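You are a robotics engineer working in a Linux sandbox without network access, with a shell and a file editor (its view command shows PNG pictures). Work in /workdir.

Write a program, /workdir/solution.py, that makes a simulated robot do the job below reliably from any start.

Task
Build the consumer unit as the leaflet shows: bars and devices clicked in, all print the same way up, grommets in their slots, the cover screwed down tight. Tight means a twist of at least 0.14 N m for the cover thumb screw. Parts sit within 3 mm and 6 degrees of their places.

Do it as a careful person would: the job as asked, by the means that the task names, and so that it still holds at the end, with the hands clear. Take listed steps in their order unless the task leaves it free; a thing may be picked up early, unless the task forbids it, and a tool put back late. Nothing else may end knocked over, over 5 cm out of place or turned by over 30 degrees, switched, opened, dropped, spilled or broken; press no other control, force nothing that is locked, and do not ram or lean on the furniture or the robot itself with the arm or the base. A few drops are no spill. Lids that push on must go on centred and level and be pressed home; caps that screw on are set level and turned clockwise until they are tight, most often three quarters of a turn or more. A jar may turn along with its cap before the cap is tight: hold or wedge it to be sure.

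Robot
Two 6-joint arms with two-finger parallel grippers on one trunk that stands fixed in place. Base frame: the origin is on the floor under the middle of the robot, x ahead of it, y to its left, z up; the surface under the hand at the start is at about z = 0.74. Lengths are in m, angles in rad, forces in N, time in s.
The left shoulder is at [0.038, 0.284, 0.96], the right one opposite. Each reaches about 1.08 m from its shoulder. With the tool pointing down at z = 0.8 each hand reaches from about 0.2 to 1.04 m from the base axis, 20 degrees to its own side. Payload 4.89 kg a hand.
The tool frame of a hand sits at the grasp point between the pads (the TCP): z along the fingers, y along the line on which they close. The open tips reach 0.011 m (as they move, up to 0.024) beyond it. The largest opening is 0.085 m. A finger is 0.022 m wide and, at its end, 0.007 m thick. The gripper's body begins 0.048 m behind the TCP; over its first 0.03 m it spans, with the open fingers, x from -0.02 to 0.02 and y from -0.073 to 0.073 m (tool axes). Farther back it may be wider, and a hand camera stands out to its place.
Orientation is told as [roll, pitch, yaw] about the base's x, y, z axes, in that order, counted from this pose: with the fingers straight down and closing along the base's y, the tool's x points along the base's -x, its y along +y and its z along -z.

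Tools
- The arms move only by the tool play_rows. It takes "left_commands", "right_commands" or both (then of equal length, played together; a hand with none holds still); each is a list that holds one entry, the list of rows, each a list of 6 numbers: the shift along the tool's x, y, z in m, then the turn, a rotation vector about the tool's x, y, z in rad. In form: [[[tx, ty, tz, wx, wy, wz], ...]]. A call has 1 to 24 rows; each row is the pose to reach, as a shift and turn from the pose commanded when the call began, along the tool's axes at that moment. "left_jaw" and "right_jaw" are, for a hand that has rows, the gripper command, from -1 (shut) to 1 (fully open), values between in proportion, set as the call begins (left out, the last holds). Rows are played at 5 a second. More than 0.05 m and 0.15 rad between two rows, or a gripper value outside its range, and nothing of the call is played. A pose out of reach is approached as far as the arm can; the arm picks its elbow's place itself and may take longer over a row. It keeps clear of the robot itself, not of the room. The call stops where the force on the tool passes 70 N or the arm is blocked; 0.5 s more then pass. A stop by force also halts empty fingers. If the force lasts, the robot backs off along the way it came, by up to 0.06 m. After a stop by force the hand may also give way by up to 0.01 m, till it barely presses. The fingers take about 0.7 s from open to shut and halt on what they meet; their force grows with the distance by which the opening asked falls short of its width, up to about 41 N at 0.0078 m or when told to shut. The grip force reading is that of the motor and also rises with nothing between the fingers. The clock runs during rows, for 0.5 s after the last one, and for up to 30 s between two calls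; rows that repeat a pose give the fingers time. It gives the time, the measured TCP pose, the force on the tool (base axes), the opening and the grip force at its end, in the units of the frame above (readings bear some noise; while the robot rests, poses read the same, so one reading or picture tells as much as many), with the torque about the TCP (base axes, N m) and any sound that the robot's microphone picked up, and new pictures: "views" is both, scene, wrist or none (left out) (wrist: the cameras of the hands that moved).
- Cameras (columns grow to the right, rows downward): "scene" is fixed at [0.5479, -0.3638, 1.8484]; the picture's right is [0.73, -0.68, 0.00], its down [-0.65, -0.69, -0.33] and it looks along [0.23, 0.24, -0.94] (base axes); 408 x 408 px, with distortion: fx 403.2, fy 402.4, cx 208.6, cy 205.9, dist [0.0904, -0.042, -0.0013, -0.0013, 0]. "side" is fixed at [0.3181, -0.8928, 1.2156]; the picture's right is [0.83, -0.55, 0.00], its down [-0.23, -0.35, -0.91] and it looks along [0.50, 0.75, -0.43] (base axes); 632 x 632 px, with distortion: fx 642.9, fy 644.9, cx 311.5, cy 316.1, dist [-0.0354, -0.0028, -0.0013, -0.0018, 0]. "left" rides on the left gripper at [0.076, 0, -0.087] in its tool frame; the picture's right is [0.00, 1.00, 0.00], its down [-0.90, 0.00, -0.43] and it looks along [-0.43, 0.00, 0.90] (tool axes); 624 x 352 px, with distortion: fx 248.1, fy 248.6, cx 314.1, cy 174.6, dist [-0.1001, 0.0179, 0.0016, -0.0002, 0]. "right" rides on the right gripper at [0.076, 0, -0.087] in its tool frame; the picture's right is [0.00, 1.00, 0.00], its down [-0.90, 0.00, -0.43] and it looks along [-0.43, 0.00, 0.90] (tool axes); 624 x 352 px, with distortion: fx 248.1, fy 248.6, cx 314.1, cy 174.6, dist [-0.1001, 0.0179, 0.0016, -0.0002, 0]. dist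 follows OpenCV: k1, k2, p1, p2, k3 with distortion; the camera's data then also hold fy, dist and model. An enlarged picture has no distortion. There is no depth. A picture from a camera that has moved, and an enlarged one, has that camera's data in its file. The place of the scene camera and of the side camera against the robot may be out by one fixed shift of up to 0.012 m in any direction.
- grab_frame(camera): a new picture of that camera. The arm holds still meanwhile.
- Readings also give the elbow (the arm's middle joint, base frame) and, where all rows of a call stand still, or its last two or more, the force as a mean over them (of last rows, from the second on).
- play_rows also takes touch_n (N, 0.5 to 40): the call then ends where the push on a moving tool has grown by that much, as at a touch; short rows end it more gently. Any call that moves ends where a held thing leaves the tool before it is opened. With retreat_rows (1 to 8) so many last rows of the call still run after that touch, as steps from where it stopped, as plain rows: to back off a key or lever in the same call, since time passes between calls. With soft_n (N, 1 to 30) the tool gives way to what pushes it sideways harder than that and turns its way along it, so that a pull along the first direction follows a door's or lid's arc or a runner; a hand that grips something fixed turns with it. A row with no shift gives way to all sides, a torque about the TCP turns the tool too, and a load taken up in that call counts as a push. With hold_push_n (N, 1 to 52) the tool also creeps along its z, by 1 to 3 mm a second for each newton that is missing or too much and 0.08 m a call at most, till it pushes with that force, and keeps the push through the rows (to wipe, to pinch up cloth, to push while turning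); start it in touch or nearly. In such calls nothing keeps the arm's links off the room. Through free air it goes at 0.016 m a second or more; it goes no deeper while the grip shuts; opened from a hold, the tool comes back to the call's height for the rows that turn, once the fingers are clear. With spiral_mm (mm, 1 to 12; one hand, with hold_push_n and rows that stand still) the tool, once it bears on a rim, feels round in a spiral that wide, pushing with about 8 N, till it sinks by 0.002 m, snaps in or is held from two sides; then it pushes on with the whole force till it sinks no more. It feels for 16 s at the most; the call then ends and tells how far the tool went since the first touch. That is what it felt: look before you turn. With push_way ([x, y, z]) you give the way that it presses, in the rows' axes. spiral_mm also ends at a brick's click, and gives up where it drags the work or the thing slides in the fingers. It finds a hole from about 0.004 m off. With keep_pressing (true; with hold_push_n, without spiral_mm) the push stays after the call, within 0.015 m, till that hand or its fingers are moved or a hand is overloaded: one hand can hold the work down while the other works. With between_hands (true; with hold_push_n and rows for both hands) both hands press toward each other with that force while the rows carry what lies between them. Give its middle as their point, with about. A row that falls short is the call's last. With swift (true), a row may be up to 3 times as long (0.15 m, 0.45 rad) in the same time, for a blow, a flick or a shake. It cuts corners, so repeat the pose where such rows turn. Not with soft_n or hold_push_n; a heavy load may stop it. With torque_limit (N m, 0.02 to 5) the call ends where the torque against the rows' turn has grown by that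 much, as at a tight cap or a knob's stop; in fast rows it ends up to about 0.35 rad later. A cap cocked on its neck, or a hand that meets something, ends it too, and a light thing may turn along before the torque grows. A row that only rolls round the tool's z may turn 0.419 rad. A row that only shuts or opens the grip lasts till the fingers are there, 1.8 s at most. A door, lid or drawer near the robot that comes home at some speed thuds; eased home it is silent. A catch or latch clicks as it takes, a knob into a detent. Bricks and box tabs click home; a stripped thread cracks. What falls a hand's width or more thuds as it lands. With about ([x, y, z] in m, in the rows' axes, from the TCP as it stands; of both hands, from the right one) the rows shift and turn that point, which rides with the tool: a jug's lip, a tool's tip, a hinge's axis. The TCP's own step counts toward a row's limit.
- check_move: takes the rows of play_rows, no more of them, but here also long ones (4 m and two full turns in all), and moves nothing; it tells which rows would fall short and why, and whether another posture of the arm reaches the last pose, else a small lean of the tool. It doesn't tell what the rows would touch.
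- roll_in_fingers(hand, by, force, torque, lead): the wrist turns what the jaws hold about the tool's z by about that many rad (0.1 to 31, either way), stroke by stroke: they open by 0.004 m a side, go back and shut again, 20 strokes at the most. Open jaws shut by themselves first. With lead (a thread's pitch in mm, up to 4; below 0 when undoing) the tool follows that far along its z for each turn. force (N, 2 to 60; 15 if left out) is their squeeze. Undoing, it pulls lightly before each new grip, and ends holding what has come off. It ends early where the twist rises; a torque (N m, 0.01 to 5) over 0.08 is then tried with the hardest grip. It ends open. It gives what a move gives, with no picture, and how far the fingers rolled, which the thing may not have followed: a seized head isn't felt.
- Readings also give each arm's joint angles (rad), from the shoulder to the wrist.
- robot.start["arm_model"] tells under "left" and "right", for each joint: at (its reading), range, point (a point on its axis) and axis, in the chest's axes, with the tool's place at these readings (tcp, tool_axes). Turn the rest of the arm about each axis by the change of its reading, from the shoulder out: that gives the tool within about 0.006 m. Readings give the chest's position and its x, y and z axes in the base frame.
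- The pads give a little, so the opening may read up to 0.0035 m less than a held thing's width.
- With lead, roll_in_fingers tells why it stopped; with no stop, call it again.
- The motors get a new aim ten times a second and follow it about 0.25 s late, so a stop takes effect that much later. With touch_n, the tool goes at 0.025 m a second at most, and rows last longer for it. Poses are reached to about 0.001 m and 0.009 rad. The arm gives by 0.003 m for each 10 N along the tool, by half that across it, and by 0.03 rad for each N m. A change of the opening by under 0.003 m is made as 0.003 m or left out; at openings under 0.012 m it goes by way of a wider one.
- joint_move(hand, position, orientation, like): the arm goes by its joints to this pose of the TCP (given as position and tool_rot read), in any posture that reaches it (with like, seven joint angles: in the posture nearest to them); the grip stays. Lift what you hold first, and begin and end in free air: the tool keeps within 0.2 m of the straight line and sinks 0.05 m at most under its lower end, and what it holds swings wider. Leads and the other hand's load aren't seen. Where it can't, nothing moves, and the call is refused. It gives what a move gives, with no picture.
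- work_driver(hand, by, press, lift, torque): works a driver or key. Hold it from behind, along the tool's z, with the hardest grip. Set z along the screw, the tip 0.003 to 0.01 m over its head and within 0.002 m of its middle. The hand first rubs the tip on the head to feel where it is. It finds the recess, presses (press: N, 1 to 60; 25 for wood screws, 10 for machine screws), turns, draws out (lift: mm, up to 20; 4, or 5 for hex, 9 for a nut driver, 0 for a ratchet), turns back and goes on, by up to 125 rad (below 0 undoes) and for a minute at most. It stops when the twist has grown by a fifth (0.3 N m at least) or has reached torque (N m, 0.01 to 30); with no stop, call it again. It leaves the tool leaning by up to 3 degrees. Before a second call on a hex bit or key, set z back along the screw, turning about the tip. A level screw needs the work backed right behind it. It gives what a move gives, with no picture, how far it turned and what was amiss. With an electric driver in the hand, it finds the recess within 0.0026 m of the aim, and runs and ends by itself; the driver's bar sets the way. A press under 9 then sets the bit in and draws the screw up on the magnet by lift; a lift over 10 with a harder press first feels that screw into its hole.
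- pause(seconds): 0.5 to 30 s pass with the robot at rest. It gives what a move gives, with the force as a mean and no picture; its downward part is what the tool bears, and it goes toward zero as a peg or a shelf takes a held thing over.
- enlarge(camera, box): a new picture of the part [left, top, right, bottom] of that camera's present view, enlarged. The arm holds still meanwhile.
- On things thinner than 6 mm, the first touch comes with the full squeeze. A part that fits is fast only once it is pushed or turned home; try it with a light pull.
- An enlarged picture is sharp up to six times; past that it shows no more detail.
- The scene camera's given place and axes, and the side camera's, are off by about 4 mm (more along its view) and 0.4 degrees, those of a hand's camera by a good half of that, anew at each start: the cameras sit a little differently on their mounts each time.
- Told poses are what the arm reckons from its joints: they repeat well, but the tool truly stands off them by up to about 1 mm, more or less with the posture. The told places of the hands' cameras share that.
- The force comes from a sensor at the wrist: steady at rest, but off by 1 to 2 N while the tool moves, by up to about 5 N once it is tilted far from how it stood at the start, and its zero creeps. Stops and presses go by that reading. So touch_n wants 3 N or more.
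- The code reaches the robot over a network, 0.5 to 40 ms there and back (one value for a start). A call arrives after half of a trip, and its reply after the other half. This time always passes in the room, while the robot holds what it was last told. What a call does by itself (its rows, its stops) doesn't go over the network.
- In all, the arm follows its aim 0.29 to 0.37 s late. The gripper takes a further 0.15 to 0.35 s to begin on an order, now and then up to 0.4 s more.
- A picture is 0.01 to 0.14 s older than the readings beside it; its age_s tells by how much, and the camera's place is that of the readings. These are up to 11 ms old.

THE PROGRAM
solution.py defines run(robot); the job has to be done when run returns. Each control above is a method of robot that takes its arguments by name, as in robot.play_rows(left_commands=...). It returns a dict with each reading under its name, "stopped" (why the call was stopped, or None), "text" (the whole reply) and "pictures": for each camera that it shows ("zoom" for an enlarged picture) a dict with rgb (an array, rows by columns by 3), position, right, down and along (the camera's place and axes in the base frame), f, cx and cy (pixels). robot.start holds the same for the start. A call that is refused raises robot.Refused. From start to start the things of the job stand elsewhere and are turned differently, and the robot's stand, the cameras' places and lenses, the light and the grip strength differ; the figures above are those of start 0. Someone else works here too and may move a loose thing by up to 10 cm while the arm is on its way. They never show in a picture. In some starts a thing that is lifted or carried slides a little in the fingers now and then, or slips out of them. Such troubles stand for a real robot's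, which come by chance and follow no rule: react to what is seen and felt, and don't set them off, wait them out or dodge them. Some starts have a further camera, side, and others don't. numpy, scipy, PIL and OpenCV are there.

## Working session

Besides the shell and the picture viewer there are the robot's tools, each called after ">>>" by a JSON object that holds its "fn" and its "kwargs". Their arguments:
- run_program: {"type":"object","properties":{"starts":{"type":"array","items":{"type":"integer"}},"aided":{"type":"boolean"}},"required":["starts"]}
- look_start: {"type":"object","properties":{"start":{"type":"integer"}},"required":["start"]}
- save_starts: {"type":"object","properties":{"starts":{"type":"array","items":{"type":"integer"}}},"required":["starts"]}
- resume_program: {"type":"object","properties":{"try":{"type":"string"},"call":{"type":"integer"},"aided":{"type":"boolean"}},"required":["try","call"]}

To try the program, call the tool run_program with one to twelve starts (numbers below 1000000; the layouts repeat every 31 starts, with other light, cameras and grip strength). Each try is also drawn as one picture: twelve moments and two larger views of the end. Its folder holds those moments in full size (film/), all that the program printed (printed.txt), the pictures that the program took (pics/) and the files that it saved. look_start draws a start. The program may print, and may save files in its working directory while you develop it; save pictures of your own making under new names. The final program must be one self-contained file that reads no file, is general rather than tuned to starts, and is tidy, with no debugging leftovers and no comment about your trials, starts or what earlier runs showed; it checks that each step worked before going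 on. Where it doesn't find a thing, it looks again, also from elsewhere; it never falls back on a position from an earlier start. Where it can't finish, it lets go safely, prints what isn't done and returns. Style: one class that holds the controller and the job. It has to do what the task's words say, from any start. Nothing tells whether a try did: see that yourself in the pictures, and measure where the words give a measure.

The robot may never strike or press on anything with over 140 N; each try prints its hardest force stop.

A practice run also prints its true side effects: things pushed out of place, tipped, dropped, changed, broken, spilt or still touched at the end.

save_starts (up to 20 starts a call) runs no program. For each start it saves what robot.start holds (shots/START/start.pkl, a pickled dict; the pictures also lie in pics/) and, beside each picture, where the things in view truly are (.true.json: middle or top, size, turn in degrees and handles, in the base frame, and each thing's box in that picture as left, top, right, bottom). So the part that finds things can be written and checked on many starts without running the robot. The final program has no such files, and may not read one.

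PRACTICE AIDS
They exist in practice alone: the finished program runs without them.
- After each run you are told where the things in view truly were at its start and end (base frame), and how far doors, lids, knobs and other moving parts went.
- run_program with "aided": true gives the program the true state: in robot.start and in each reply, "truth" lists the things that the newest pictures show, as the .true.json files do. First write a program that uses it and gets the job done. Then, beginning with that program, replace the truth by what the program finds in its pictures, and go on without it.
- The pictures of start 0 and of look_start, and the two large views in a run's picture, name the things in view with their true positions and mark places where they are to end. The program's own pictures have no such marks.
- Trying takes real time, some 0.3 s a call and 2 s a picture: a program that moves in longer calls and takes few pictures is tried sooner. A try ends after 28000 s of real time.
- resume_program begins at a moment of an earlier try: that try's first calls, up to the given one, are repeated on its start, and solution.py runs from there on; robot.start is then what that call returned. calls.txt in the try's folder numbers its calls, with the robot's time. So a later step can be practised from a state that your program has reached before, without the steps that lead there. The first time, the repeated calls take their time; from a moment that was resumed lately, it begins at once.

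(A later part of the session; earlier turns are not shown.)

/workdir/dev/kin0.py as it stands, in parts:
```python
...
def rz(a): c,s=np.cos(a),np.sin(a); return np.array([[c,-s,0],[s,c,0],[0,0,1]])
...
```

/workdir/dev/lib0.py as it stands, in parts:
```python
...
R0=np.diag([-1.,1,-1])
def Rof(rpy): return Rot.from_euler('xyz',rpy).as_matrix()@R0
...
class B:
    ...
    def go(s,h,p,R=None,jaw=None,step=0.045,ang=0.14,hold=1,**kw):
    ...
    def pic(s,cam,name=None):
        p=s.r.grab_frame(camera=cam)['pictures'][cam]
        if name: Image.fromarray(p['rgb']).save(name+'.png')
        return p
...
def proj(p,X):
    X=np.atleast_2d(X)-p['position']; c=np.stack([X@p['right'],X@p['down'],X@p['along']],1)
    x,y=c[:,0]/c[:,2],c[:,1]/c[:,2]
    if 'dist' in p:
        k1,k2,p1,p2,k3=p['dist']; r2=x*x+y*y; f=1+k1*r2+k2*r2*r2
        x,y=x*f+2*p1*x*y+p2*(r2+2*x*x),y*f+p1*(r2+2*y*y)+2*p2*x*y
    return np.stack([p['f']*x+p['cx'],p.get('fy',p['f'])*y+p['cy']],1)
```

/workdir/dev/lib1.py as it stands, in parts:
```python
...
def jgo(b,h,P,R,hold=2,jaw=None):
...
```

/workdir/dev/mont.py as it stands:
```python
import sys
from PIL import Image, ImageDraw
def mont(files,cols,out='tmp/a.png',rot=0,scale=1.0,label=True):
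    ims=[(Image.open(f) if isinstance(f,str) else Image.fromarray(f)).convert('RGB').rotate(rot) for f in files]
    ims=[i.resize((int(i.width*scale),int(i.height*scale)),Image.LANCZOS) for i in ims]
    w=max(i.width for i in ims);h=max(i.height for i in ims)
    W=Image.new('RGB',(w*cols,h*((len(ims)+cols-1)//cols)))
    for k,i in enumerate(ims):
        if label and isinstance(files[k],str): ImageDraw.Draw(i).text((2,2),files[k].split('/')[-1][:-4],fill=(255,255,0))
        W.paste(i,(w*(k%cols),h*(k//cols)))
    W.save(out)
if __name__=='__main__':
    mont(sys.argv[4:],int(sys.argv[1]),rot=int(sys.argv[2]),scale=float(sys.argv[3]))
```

View /workdir/tmp/a.png

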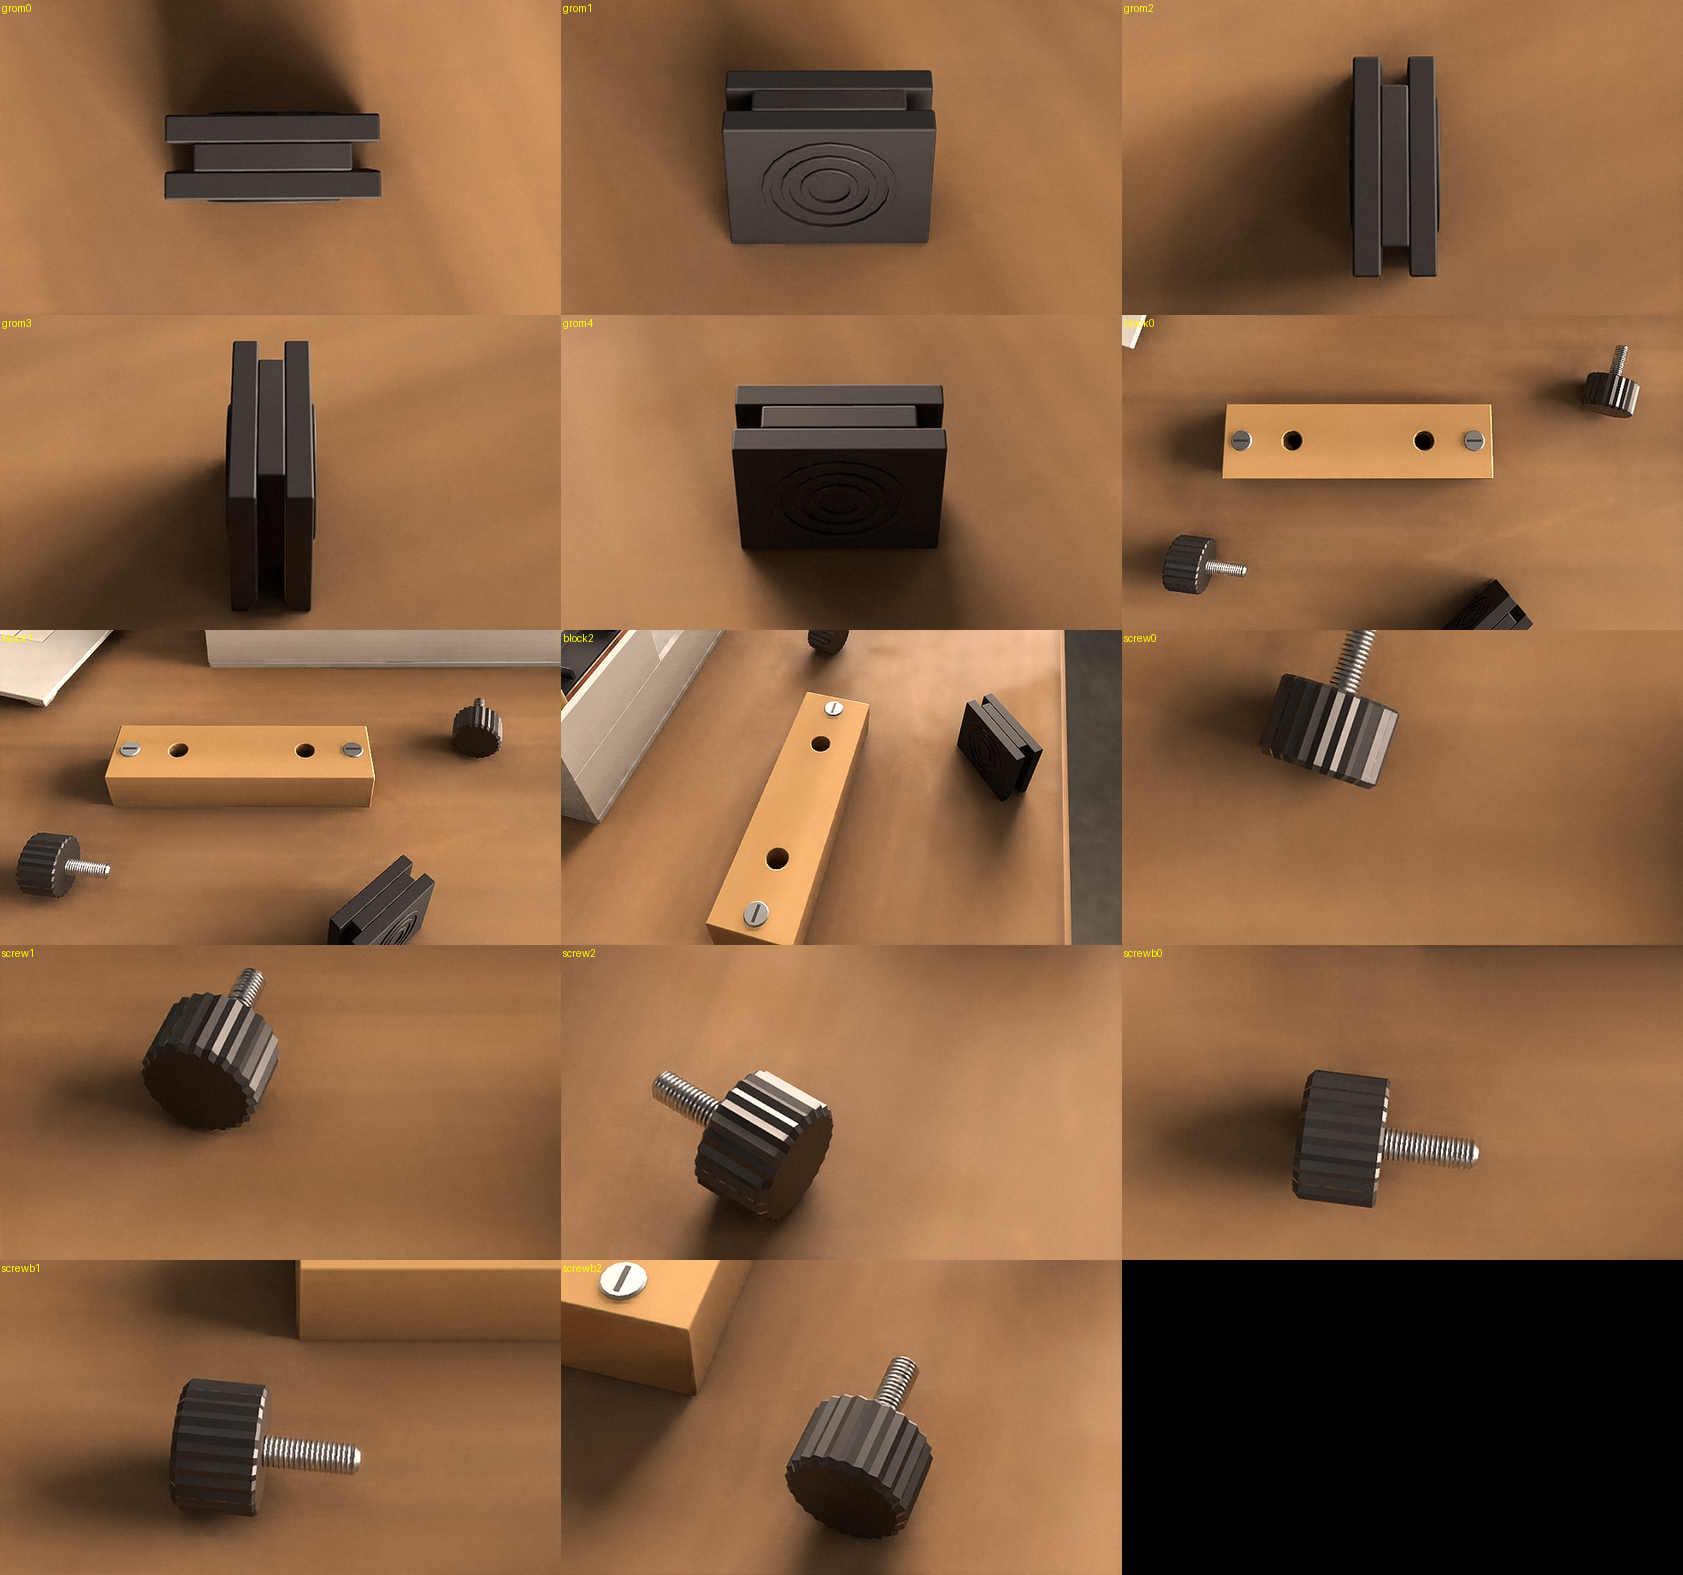

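```bash
cd /workdir; d=runs/005_start0; python3 dev/mont.py 4 180 0.75 $d/rcd*.png $d/blank[0-2].png $d/bar*.png $d/yel*.png $d/iso*.png
```

```text
(no output)
```

View /workdir/tmp/a.png

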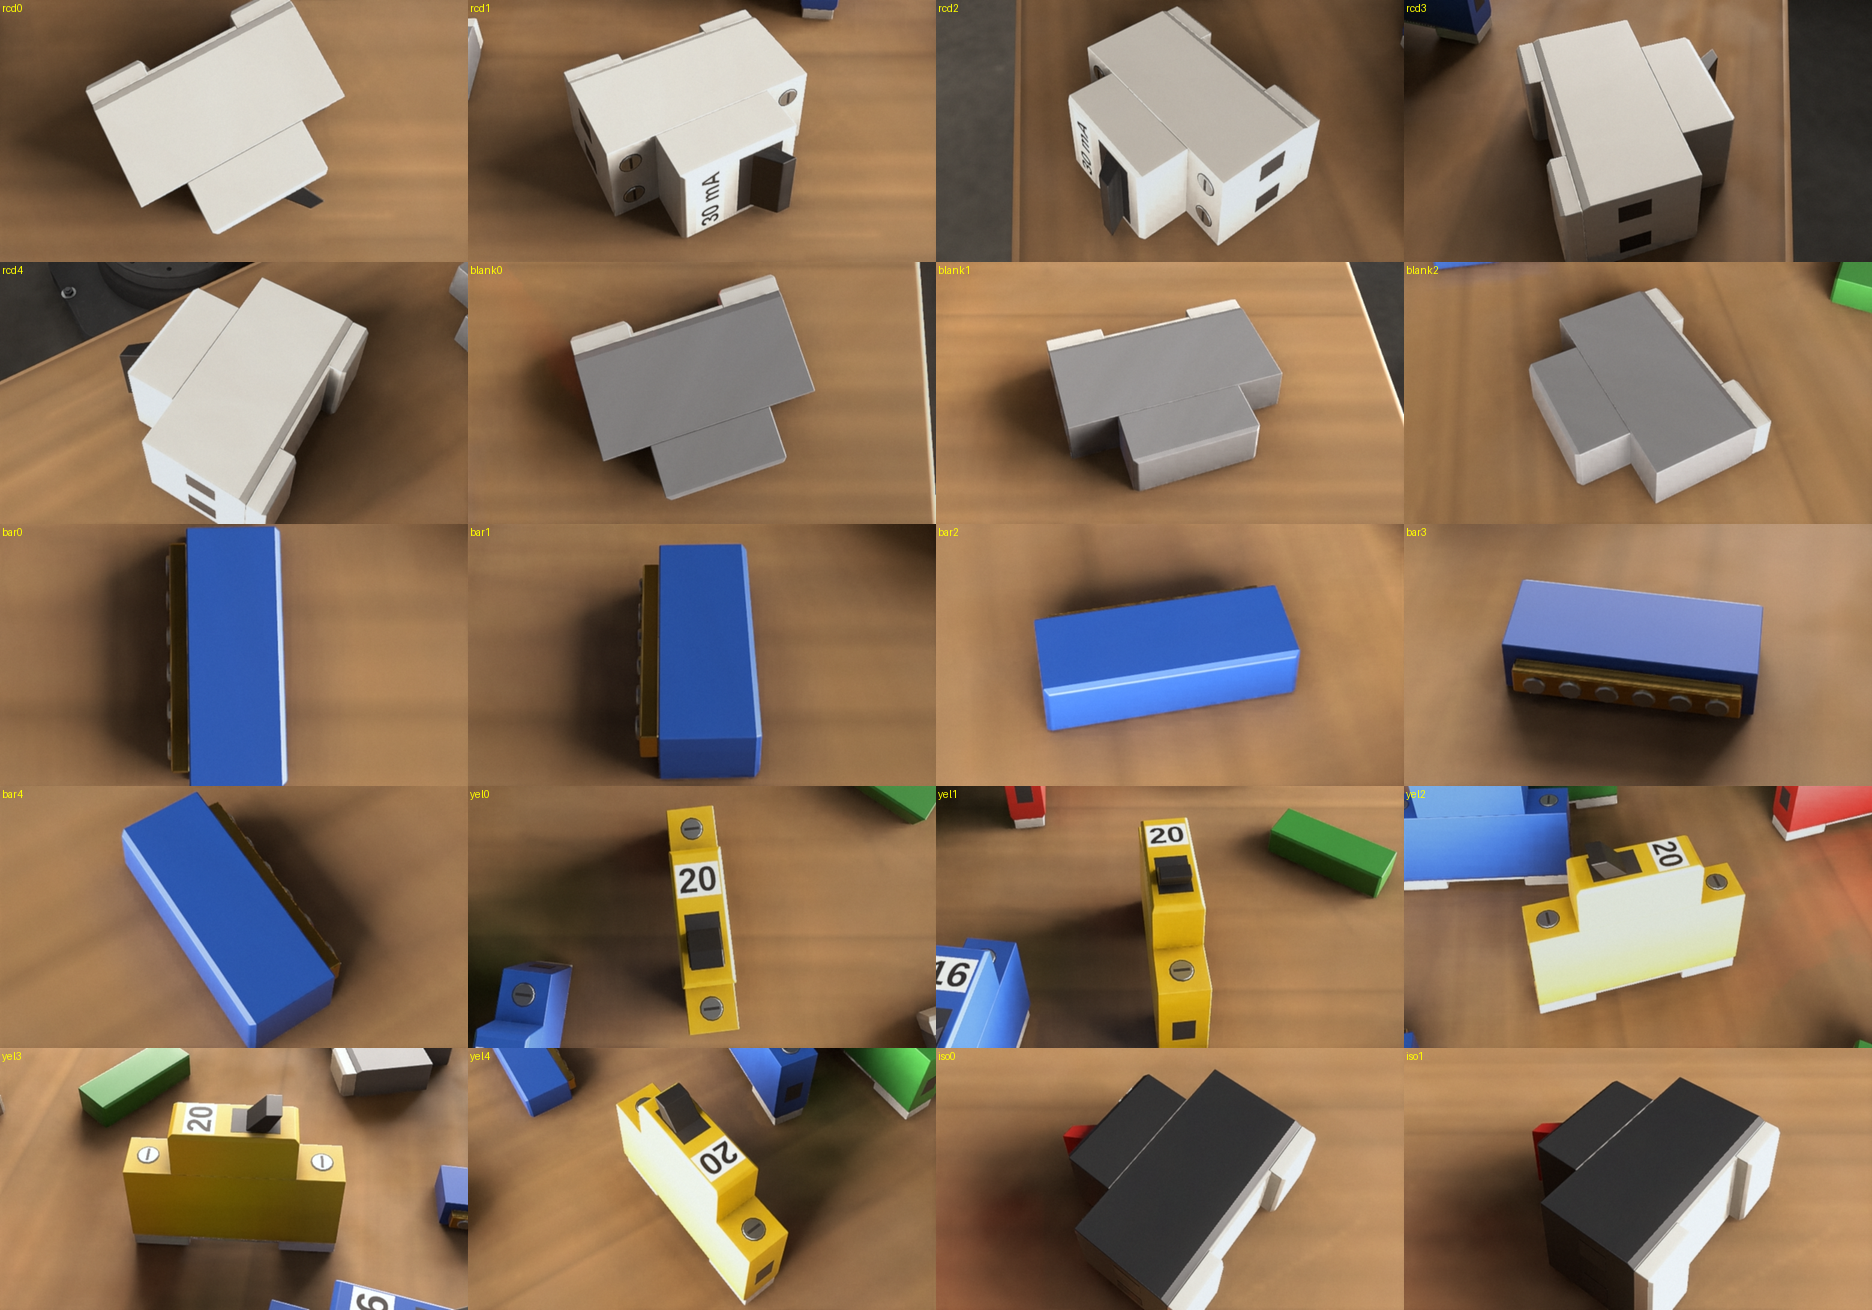

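```bash
cd /workdir; cat > dev/rect.py <<'E'
import sys; sys.path.insert(0,'dev')
from lib0 import *
exec(open('dev/kin0.py').read())
def rect(p,O,ax,ay,xr,yr,res=0.2,grid=10,gamma=1.0):
    xs=np.arange(xr[0],xr[1],res); ys=np.arange(yr[1],yr[0],-res)
    X,Y=np.meshgrid(xs,ys)
    P=np.array(O)+X.reshape(-1,1)*1e-3*np.array(ax)+Y.reshape(-1,1)*1e-3*np.array(ay)
    u=proj(p,P).astype(np.float32).reshape(*X.shape,2)
    im=cv2.remap(p['rgb'],u[...,0],u[...,1],cv2.INTER_CUBIC)
    im=(255*(im/255.)**gamma).astype(np.uint8)
    o=im.copy()
    for x in range(int(np.ceil(xr[0]/grid))*grid,int(xr[1])+1,grid):
        c=int(round((x-xr[0])/res)); cv2.line(o,(c,0),(c,im.shape[0]),(0,255,255),1); cv2.putText(im,str(x),(c+2,10),0,0.35,(255,255,0)); cv2.putText(o,str(x),(c+2,10),0,0.35,(255,255,0))
    for y in range(int(np.ceil(yr[0]/grid))*grid,int(yr[1])+1,grid):
        c=int(round((yr[1]-y)/res)); cv2.line(o,(0,c),(im.shape[1],c),(0,255,255),1); cv2.putText(im,str(y),(0,c-2),0,0.35,(255,255,0)); cv2.putText(o,str(y),(0,c-2),0,0.35,(255,255,0))
    return cv2.addWeighted(im,0.7,o,0.3,0)
def L(n,d='runs/005_start0'): return pickle.load(open(f'{d}/{n}.pkl','rb'))
E
python3 - <<'E'
import sys; sys.path.insert(0,'dev')
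from rect import *
from mont import mont
ims=[]
def lying(n,c,yaw,h):
    A=rz(np.radians(yaw)); return L(n),[c[0],c[1],0.74+h],A[:,1],-A[:,0]
ims.append(rect(*lying('rcd0',[0.64,-0.264],28,0.036),(-50,50),(-45,45),0.16))
ims.append(rect(*lying('blank0',[0.763,-0.53],18,0.018),(-50,50),(-45,45),0.16))
A=rz(np.radians(-84))
ims.append(rect(L('yel3'),np.array([0.822,-0.392,0.74])-A[:,0]*0.009,A[:,1],[0,0,1],(-50,50),(-5,85),0.16))
ims.append(rect(L('yel0'),np.array([0.822,-0.392,0.806]),A[:,1],A[:,0],(-50,50),(-20,20),0.16))
ims.append(rect(L('bar0'),[0.711,-0.421,0.754],[1,0,0],[0,1,0],(-40,40),(-20,20),0.13))
ims.append(rect(L('grom0'),[0.68,0.428,0.768],rz(np.radians(-22))[:,0],rz(np.radians(-22))[:,1],(-25,25),(-12,12),0.08,5,0.6))
mont(ims,3)
E
```

```text
(no output)
```

View /workdir/tmp/a.png

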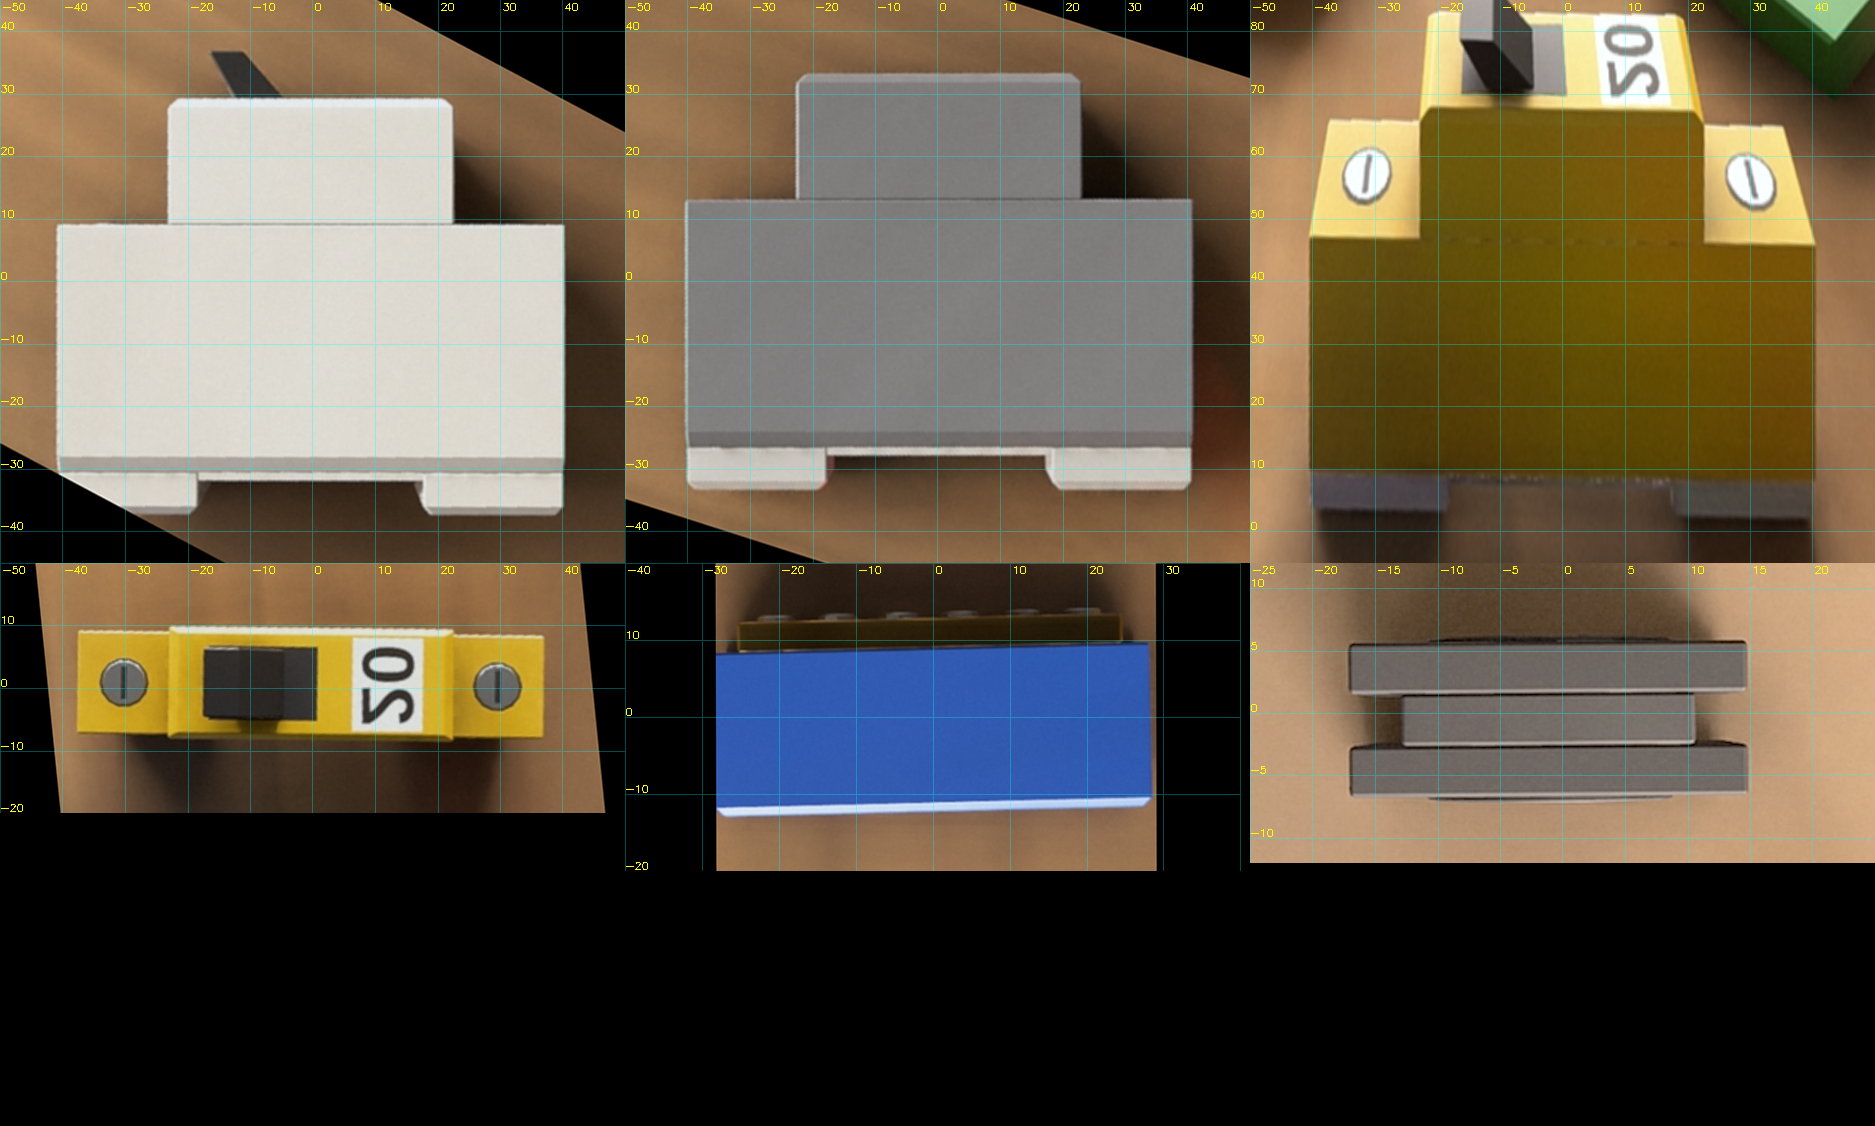

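```bash
cd /workdir; python3 - <<'E'
import sys; sys.path.insert(0,'dev')
from rect import *
from mont import mont
ims=[]
c=np.array([0.846,-0.007,0.74]); ax=[0,-1,0]; ay=[1,0,0]
ims.append(rect(L('case0'),c+[0,0,0.012],ax,ay,(-140,40),(-60,70),0.19,10,0.6))
ims.append(rect(L('case1'),c+[0,0,0.012],ax,ay,(-40,140),(-60,70),0.19,10,0.6))
ims.append(rect(L('case3'),c+[-0.09,0,0],ax,[0,0,1],(-140,40),(-5,80),0.19,10,0.8))
ims.append(L('case2')['rgb'][::-1,::-1].copy())
ims[-1]=cv2.resize((255*(ims[-1]/255.)**0.6).astype(np.uint8),None,fx=1.4,fy=1.4,interpolation=cv2.INTER_CUBIC)
W=np.zeros((685+490,1900,3),np.uint8)
for im,(x,y) in zip(ims,[(0,0),(950,0),(0,685),(950,685)]): W[y:y+im.shape[0],x:x+im.shape[1]]=im
Image.fromarray(W).save('tmp/a.png')
E
```

```text
(no output)
```

View /workdir/tmp/a.png

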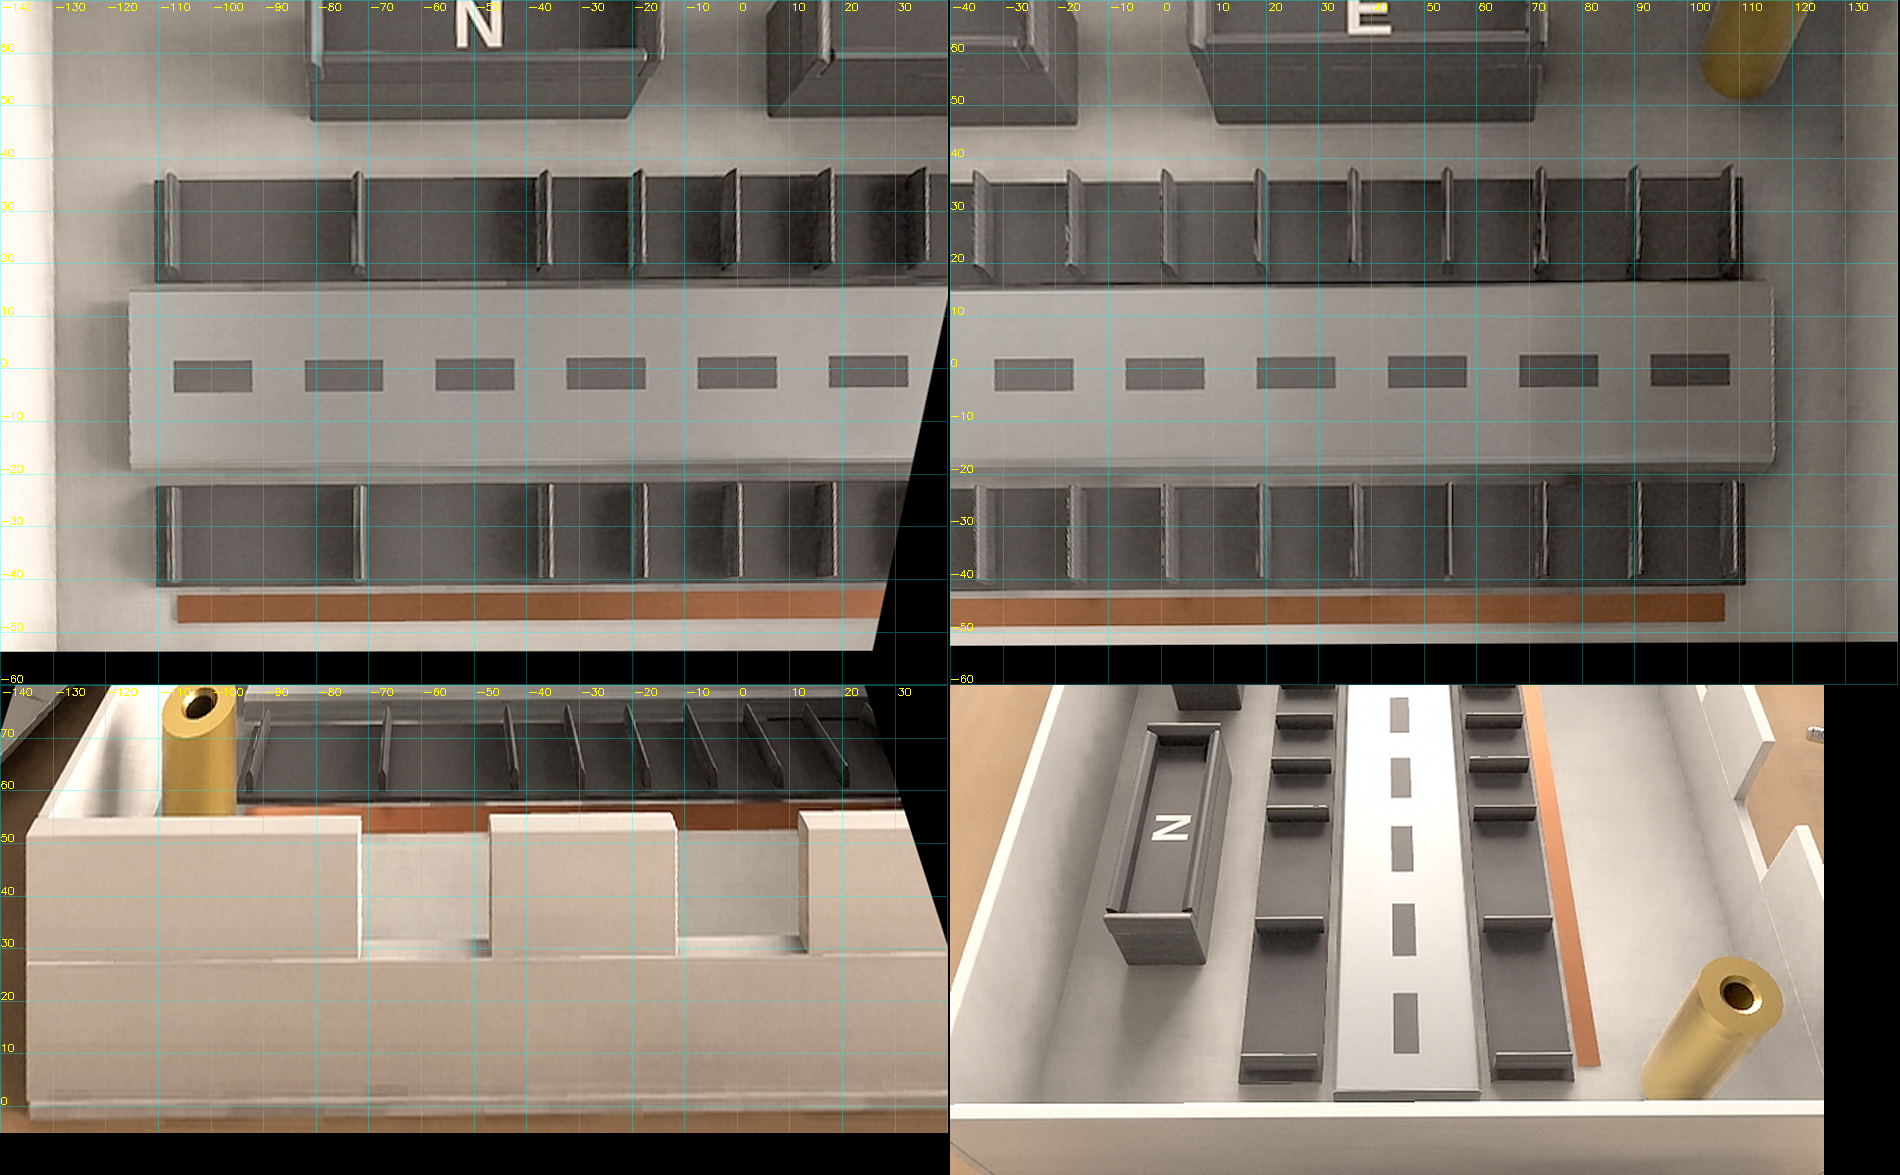

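```bash
cd /workdir; cat > dev/lib2.py <<'E'
def rep(r,h,tag=''):
    extra=[l for l in r['text'].split('\n') if not l.startswith(('left_','right_','chest','time_s')) and 'joints allow' not in l]
    print(tag,r['time_s'],r[h+'_position'],r[h+'_tool_rot'],'F',r[h+'_wrist_force'],'T',r[h+'_torque'],'w',r[h+'_width'],r[h+'_finger_force'],r['stopped'],extra,[k for k in r if not k.startswith(('left_','right_','chest','time_s','text','stopped','truth','pictures'))])
def jaw(w): return float(np.clip(w/0.085*2-1,-1,1))
def grip(b,h,j):
    r=b.r.play_rows(**{h+'_commands':[[[0]*6]*3],h+'_jaw':j}); return r
def sync(b,h,r): b.p[h]=np.array(r[h+'_position']); b.R[h]=Rof(r[h+'_tool_rot'])
E
cat dev/lib0.py dev/kin0.py dev/lib1.py dev/lib2.py > solution.py; cat >> solution.py <<'E'
def run(robot):
    b=B(robot); h='right'
    jgo(b,'left',[0.5,0.5,1.0],R0)
    c=np.array([0.822,-0.392,0.74]); A=rz(np.radians(-84))
    G=rz(np.pi)@R0     # tool x along device +x  (camera on the device's right)
    off=np.array([0.004,0,0.048+0.022])
    jgo(b,h,c+A@off+[0,0,0.06],A@G,jaw=jaw(0.06))
    r=b.go(h,c+A@off,hold=2); rep(r,h,'down')
    r=grip(b,h,-1); rep(r,h,'grip')
    r=b.go(h,c+A@off+[0,0,0.1],hold=3); rep(r,h,'up')
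    pickle.dump(b.pic(h,'held'),open('held.pkl','wb'))
    C=np.array([0.846,-0.007,0.74]); K=rz(np.radians(-90))
    T=C+K@(np.array([0.099,0,0.006])+off)
    jgo(b,h,T+[0,0,0.1],K@G)
    r=b.go(h,T+[0,0,0.014],hold=3); rep(r,h,'above')
    pickle.dump(b.pic(h,'above'),open('above.pkl','wb'))
    for k in range(22):
        r=b.go(h,T+[0,0,0.013-0.001*k],hold=2); rep(r,h,'push')
        if abs(r[h+'_wrist_force'][2])>45: break
    sync(b,h,r)
    r=grip(b,h,jaw(0.06)); rep(r,h,'open')
    b.go(h,b.p[h]+[0,0,0.1]); r=b.r.grab_frame(camera='scene'); print([t for t in r['truth'] if 'yellow' in t['name'] or 'case' in t['name']])
    b.pic(h,'after')
    jgo(b,h,[0.5,-0.4,1.0],R0)
    h='left'
    P=C+K@np.array([-0.1335,0,0.054+0.005])
    jgo(b,h,P+[0,0,0.1],R0,jaw=jaw(0.02)); b.go(h,P); r=grip(b,h,-1); rep(r,h,'wall')
    for k in range(4):
        r=b.go(h,P+[0.0,-0.002*(k+1),0],hold=2); rep(r,h,'pull')
        if np.linalg.norm(r[h+'_wrist_force'])>30: break
    else:
        r=b.go(h,P+[0,0,0.01],hold=3,step=0.005); rep(r,h,'lift')
        r=b.go(h,P+[0.07,0,0.0],hold=3,step=0.005); rep(r,h,'shift')
    sync(b,h,r); grip(b,h,jaw(0.02)); b.go(h,b.p[h]+[0,0,0.1])
E
```

```text
(no output)
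```

>>> {"fn": "run_program", "kwargs": {"starts": [0], "aided": true}}

```text
start 0: the program ran to its end; ended at 72 s after 47 calls; force stops 0; side effects: none; picture: runs/006_start0/film.png
truly, at the start (base frame, m): consumer unit case middle [0.846, -0.007, 0.767], turned -90.0 degrees; cable entry grommet middle [0.68, 0.428, 0.754], turned -22.0 degrees; cable entry grommet middle [0.671, 0.288, 0.754], turned 132.0 degrees; cable entry grommet middle [0.612, 0.06, 0.754], turned -50.0 degrees; consumer unit cover middle [0.841, 0.303, 0.751], turned -106.0 degrees; main isolator middle [1.0, -0.438, 0.758], turned -128.0 degrees; residual current device middle [0.64, -0.264, 0.758], turned 28.0 degrees; red plug-on breaker middle [0.949, -0.314, 0.777], turned -81.0 degrees; yellow plug-on breaker middle [0.822, -0.392, 0.777], turned -84.0 degrees; blue plug-on breaker middle [0.8, -0.225, 0.777], turned -90.0 degrees; blue plug-on breaker middle [0.763, -0.326, 0.777], turned -97.0 degrees; green plug-on breaker middle [0.927, -0.253, 0.777], turned -71.0 degrees; green plug-on breaker middle [0.791, -0.277, 0.777], turned -88.0 degrees; grey way blank middle [0.672, -0.123, 0.749], turned 4.0 degrees; grey way blank middle [0.763, -0.53, 0.749], turned 18.0 degrees; blue neutral bar middle [0.711, -0.421, 0.747], turned -179.0 degrees
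truly, at the end (base frame, m): consumer unit case middle [0.911, -0.007, 0.767], turned -91.0 degrees; cable entry grommet middle [0.68, 0.428, 0.754], turned -22.0 degrees; cable entry grommet middle [0.671, 0.288, 0.754], turned 132.0 degrees; cable entry grommet middle [0.612, 0.06, 0.754], turned -50.0 degrees; consumer unit cover middle [0.841, 0.303, 0.751], turned -106.0 degrees; main isolator middle [1.0, -0.438, 0.758], turned -128.0 degrees; residual current device middle [0.64, -0.264, 0.758], turned 28.0 degrees; red plug-on breaker middle [0.949, -0.314, 0.777], turned -81.0 degrees; yellow plug-on breaker middle [0.908, -0.107, 0.783], turned -91.0 degrees; blue plug-on breaker middle [0.8, -0.225, 0.777], turned -90.0 degrees; blue plug-on breaker middle [0.763, -0.326, 0.777], turned -97.0 degrees; green plug-on breaker middle [0.927, -0.253, 0.777], turned -71.0 degrees; green plug-on breaker middle [0.791, -0.277, 0.777], turned -88.0 degrees; grey way blank middle [0.672, -0.123, 0.749], turned 4.0 degrees; grey way blank middle [0.763, -0.53, 0.749], turned 18.0 degrees; blue neutral bar middle [0.711, -0.421, 0.747], turned -179.0 degrees
's z of"]
open 45.7 [0.8464, -0.1096, 0.816] [-0.004, 0.0, 1.576] F [0.5, -0.1, 0.6] T [0.03, 0.09, 0.01] w 0.0601 0.1 None [] ["right joints allow a turn about the tool's z of"]
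off 0.007502666192761028 time_s: 47.1
left_position: [0.5007, 0.5001, 0.9999]
left_tool_rot: [0.0, 0.0, 0.0]
left_wrist_force: [0.1, -0.1, 0.6]
left_torque: [0.0, 0.02, -0.01]
left_width: 0.0853
left_finger_force: 0.0
left_joint angles: [-0.483, -0.091, 0.0, 2.03, 1.939, 1.571, -0.483]
left_elbow: [0.0289, 0.3961, 1.383]
right_position: [0.8463, -0.1096, 0.9085]
right_tool_rot: [-0.004, 0.0, 1.576]
right_wrist_force: [0.4, 0.4, -0.3]
right_torque: [-0.06, 0.07, 0.01]
right_width: 0.0601
right_finger_force: 0.1
right_joint angles: [0.216, 0.951, 0.0, 0.764, 1.719, 1.573, -1.36]
right_elbow: [0.3959, -0.339, 1.2069]
right joints allow a turn about the tool's z of: [4.363, -1.571]
chest position: [0.0, 0.0001, 0.96]
chest axes: [[1.0, 0.0, 0.0], [0.0, 1.0, 0.0], [0.0, 0.0, 1.0]]
[{'name': 'consumer unit case', 'centre': [0.846, -0.007, 0.767], 'size': [0.27, 0.18, 0.054], 'yaw': -90.0, 'tilt': 0, 'foot_top_z': [0.74, 0.794]}, {'name': 'yellow plug-on breaker', 'centre': [0.846, -0.106, 0.783], 'size': [0.018, 0.08, 0.074], 'yaw': -90.0, 'tilt': 0, 'foot_top_z': [0.746, 0.82]}]
off 0.007073188814106416 None []
wall 57.8 [0.8463, 0.1264, 0.7991] [-0.002, 0.0, 0.004] F [-0.4, 0.0, 0.8] T [-0.08, -0.28, 0.13] w 0.0028 37.0 None [] ["left joints allow a turn about the tool's z of"]
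pull 59.0 [0.8461, 0.1261, 0.7991] [0.002, 0.0, 0.005] F [0.6, 4.5, 1.1] T [0.02, 0.05, 0.13] w 0.0028 36.8 None [] ["left joints allow a turn about the tool's z of"]
pull 60.3 [0.8464, 0.1238, 0.7991] [0.004, 0.0, 0.004] F [-0.2, 4.7, 0.4] T [0.01, 0.05, 0.08] w 0.0028 37.0 None [] ["left joints allow a turn about the tool's z of"]
pull 61.5 [0.8459, 0.1223, 0.7992] [0.004, 0.002, 0.005] F [-0.6, 5.0, 1.1] T [-0.01, -0.41, 0.13] w 0.0028 36.8 None [] ["left joints allow a turn about the tool's z of"]
pull 62.8 [0.8461, 0.1203, 0.7993] [0.004, 0.002, 0.004] F [-1.3, 5.3, -0.3] T [-0.08, -0.3, 0.07] w 0.0028 36.5 None [] ["left joints allow a turn about the tool's z of"]
lift 64.6 [0.8461, 0.1263, 0.8064] [0.009, -0.004, 0.0] F [0.3, -0.3, -7.2] T [0.22, -0.01, -0.03] w 0.0031 36.8 None [] ["left joints allow a turn about the tool's z of"]
shift 68.9 [0.9157, 0.126, 0.8003] [-0.002, 0.002, -0.016] F [-4.2, 1.0, -1.1] T [-0.07, 0.11, -0.55] w 0.0031 36.4 None [] ["left joints allow a turn about the tool's z of"]
```

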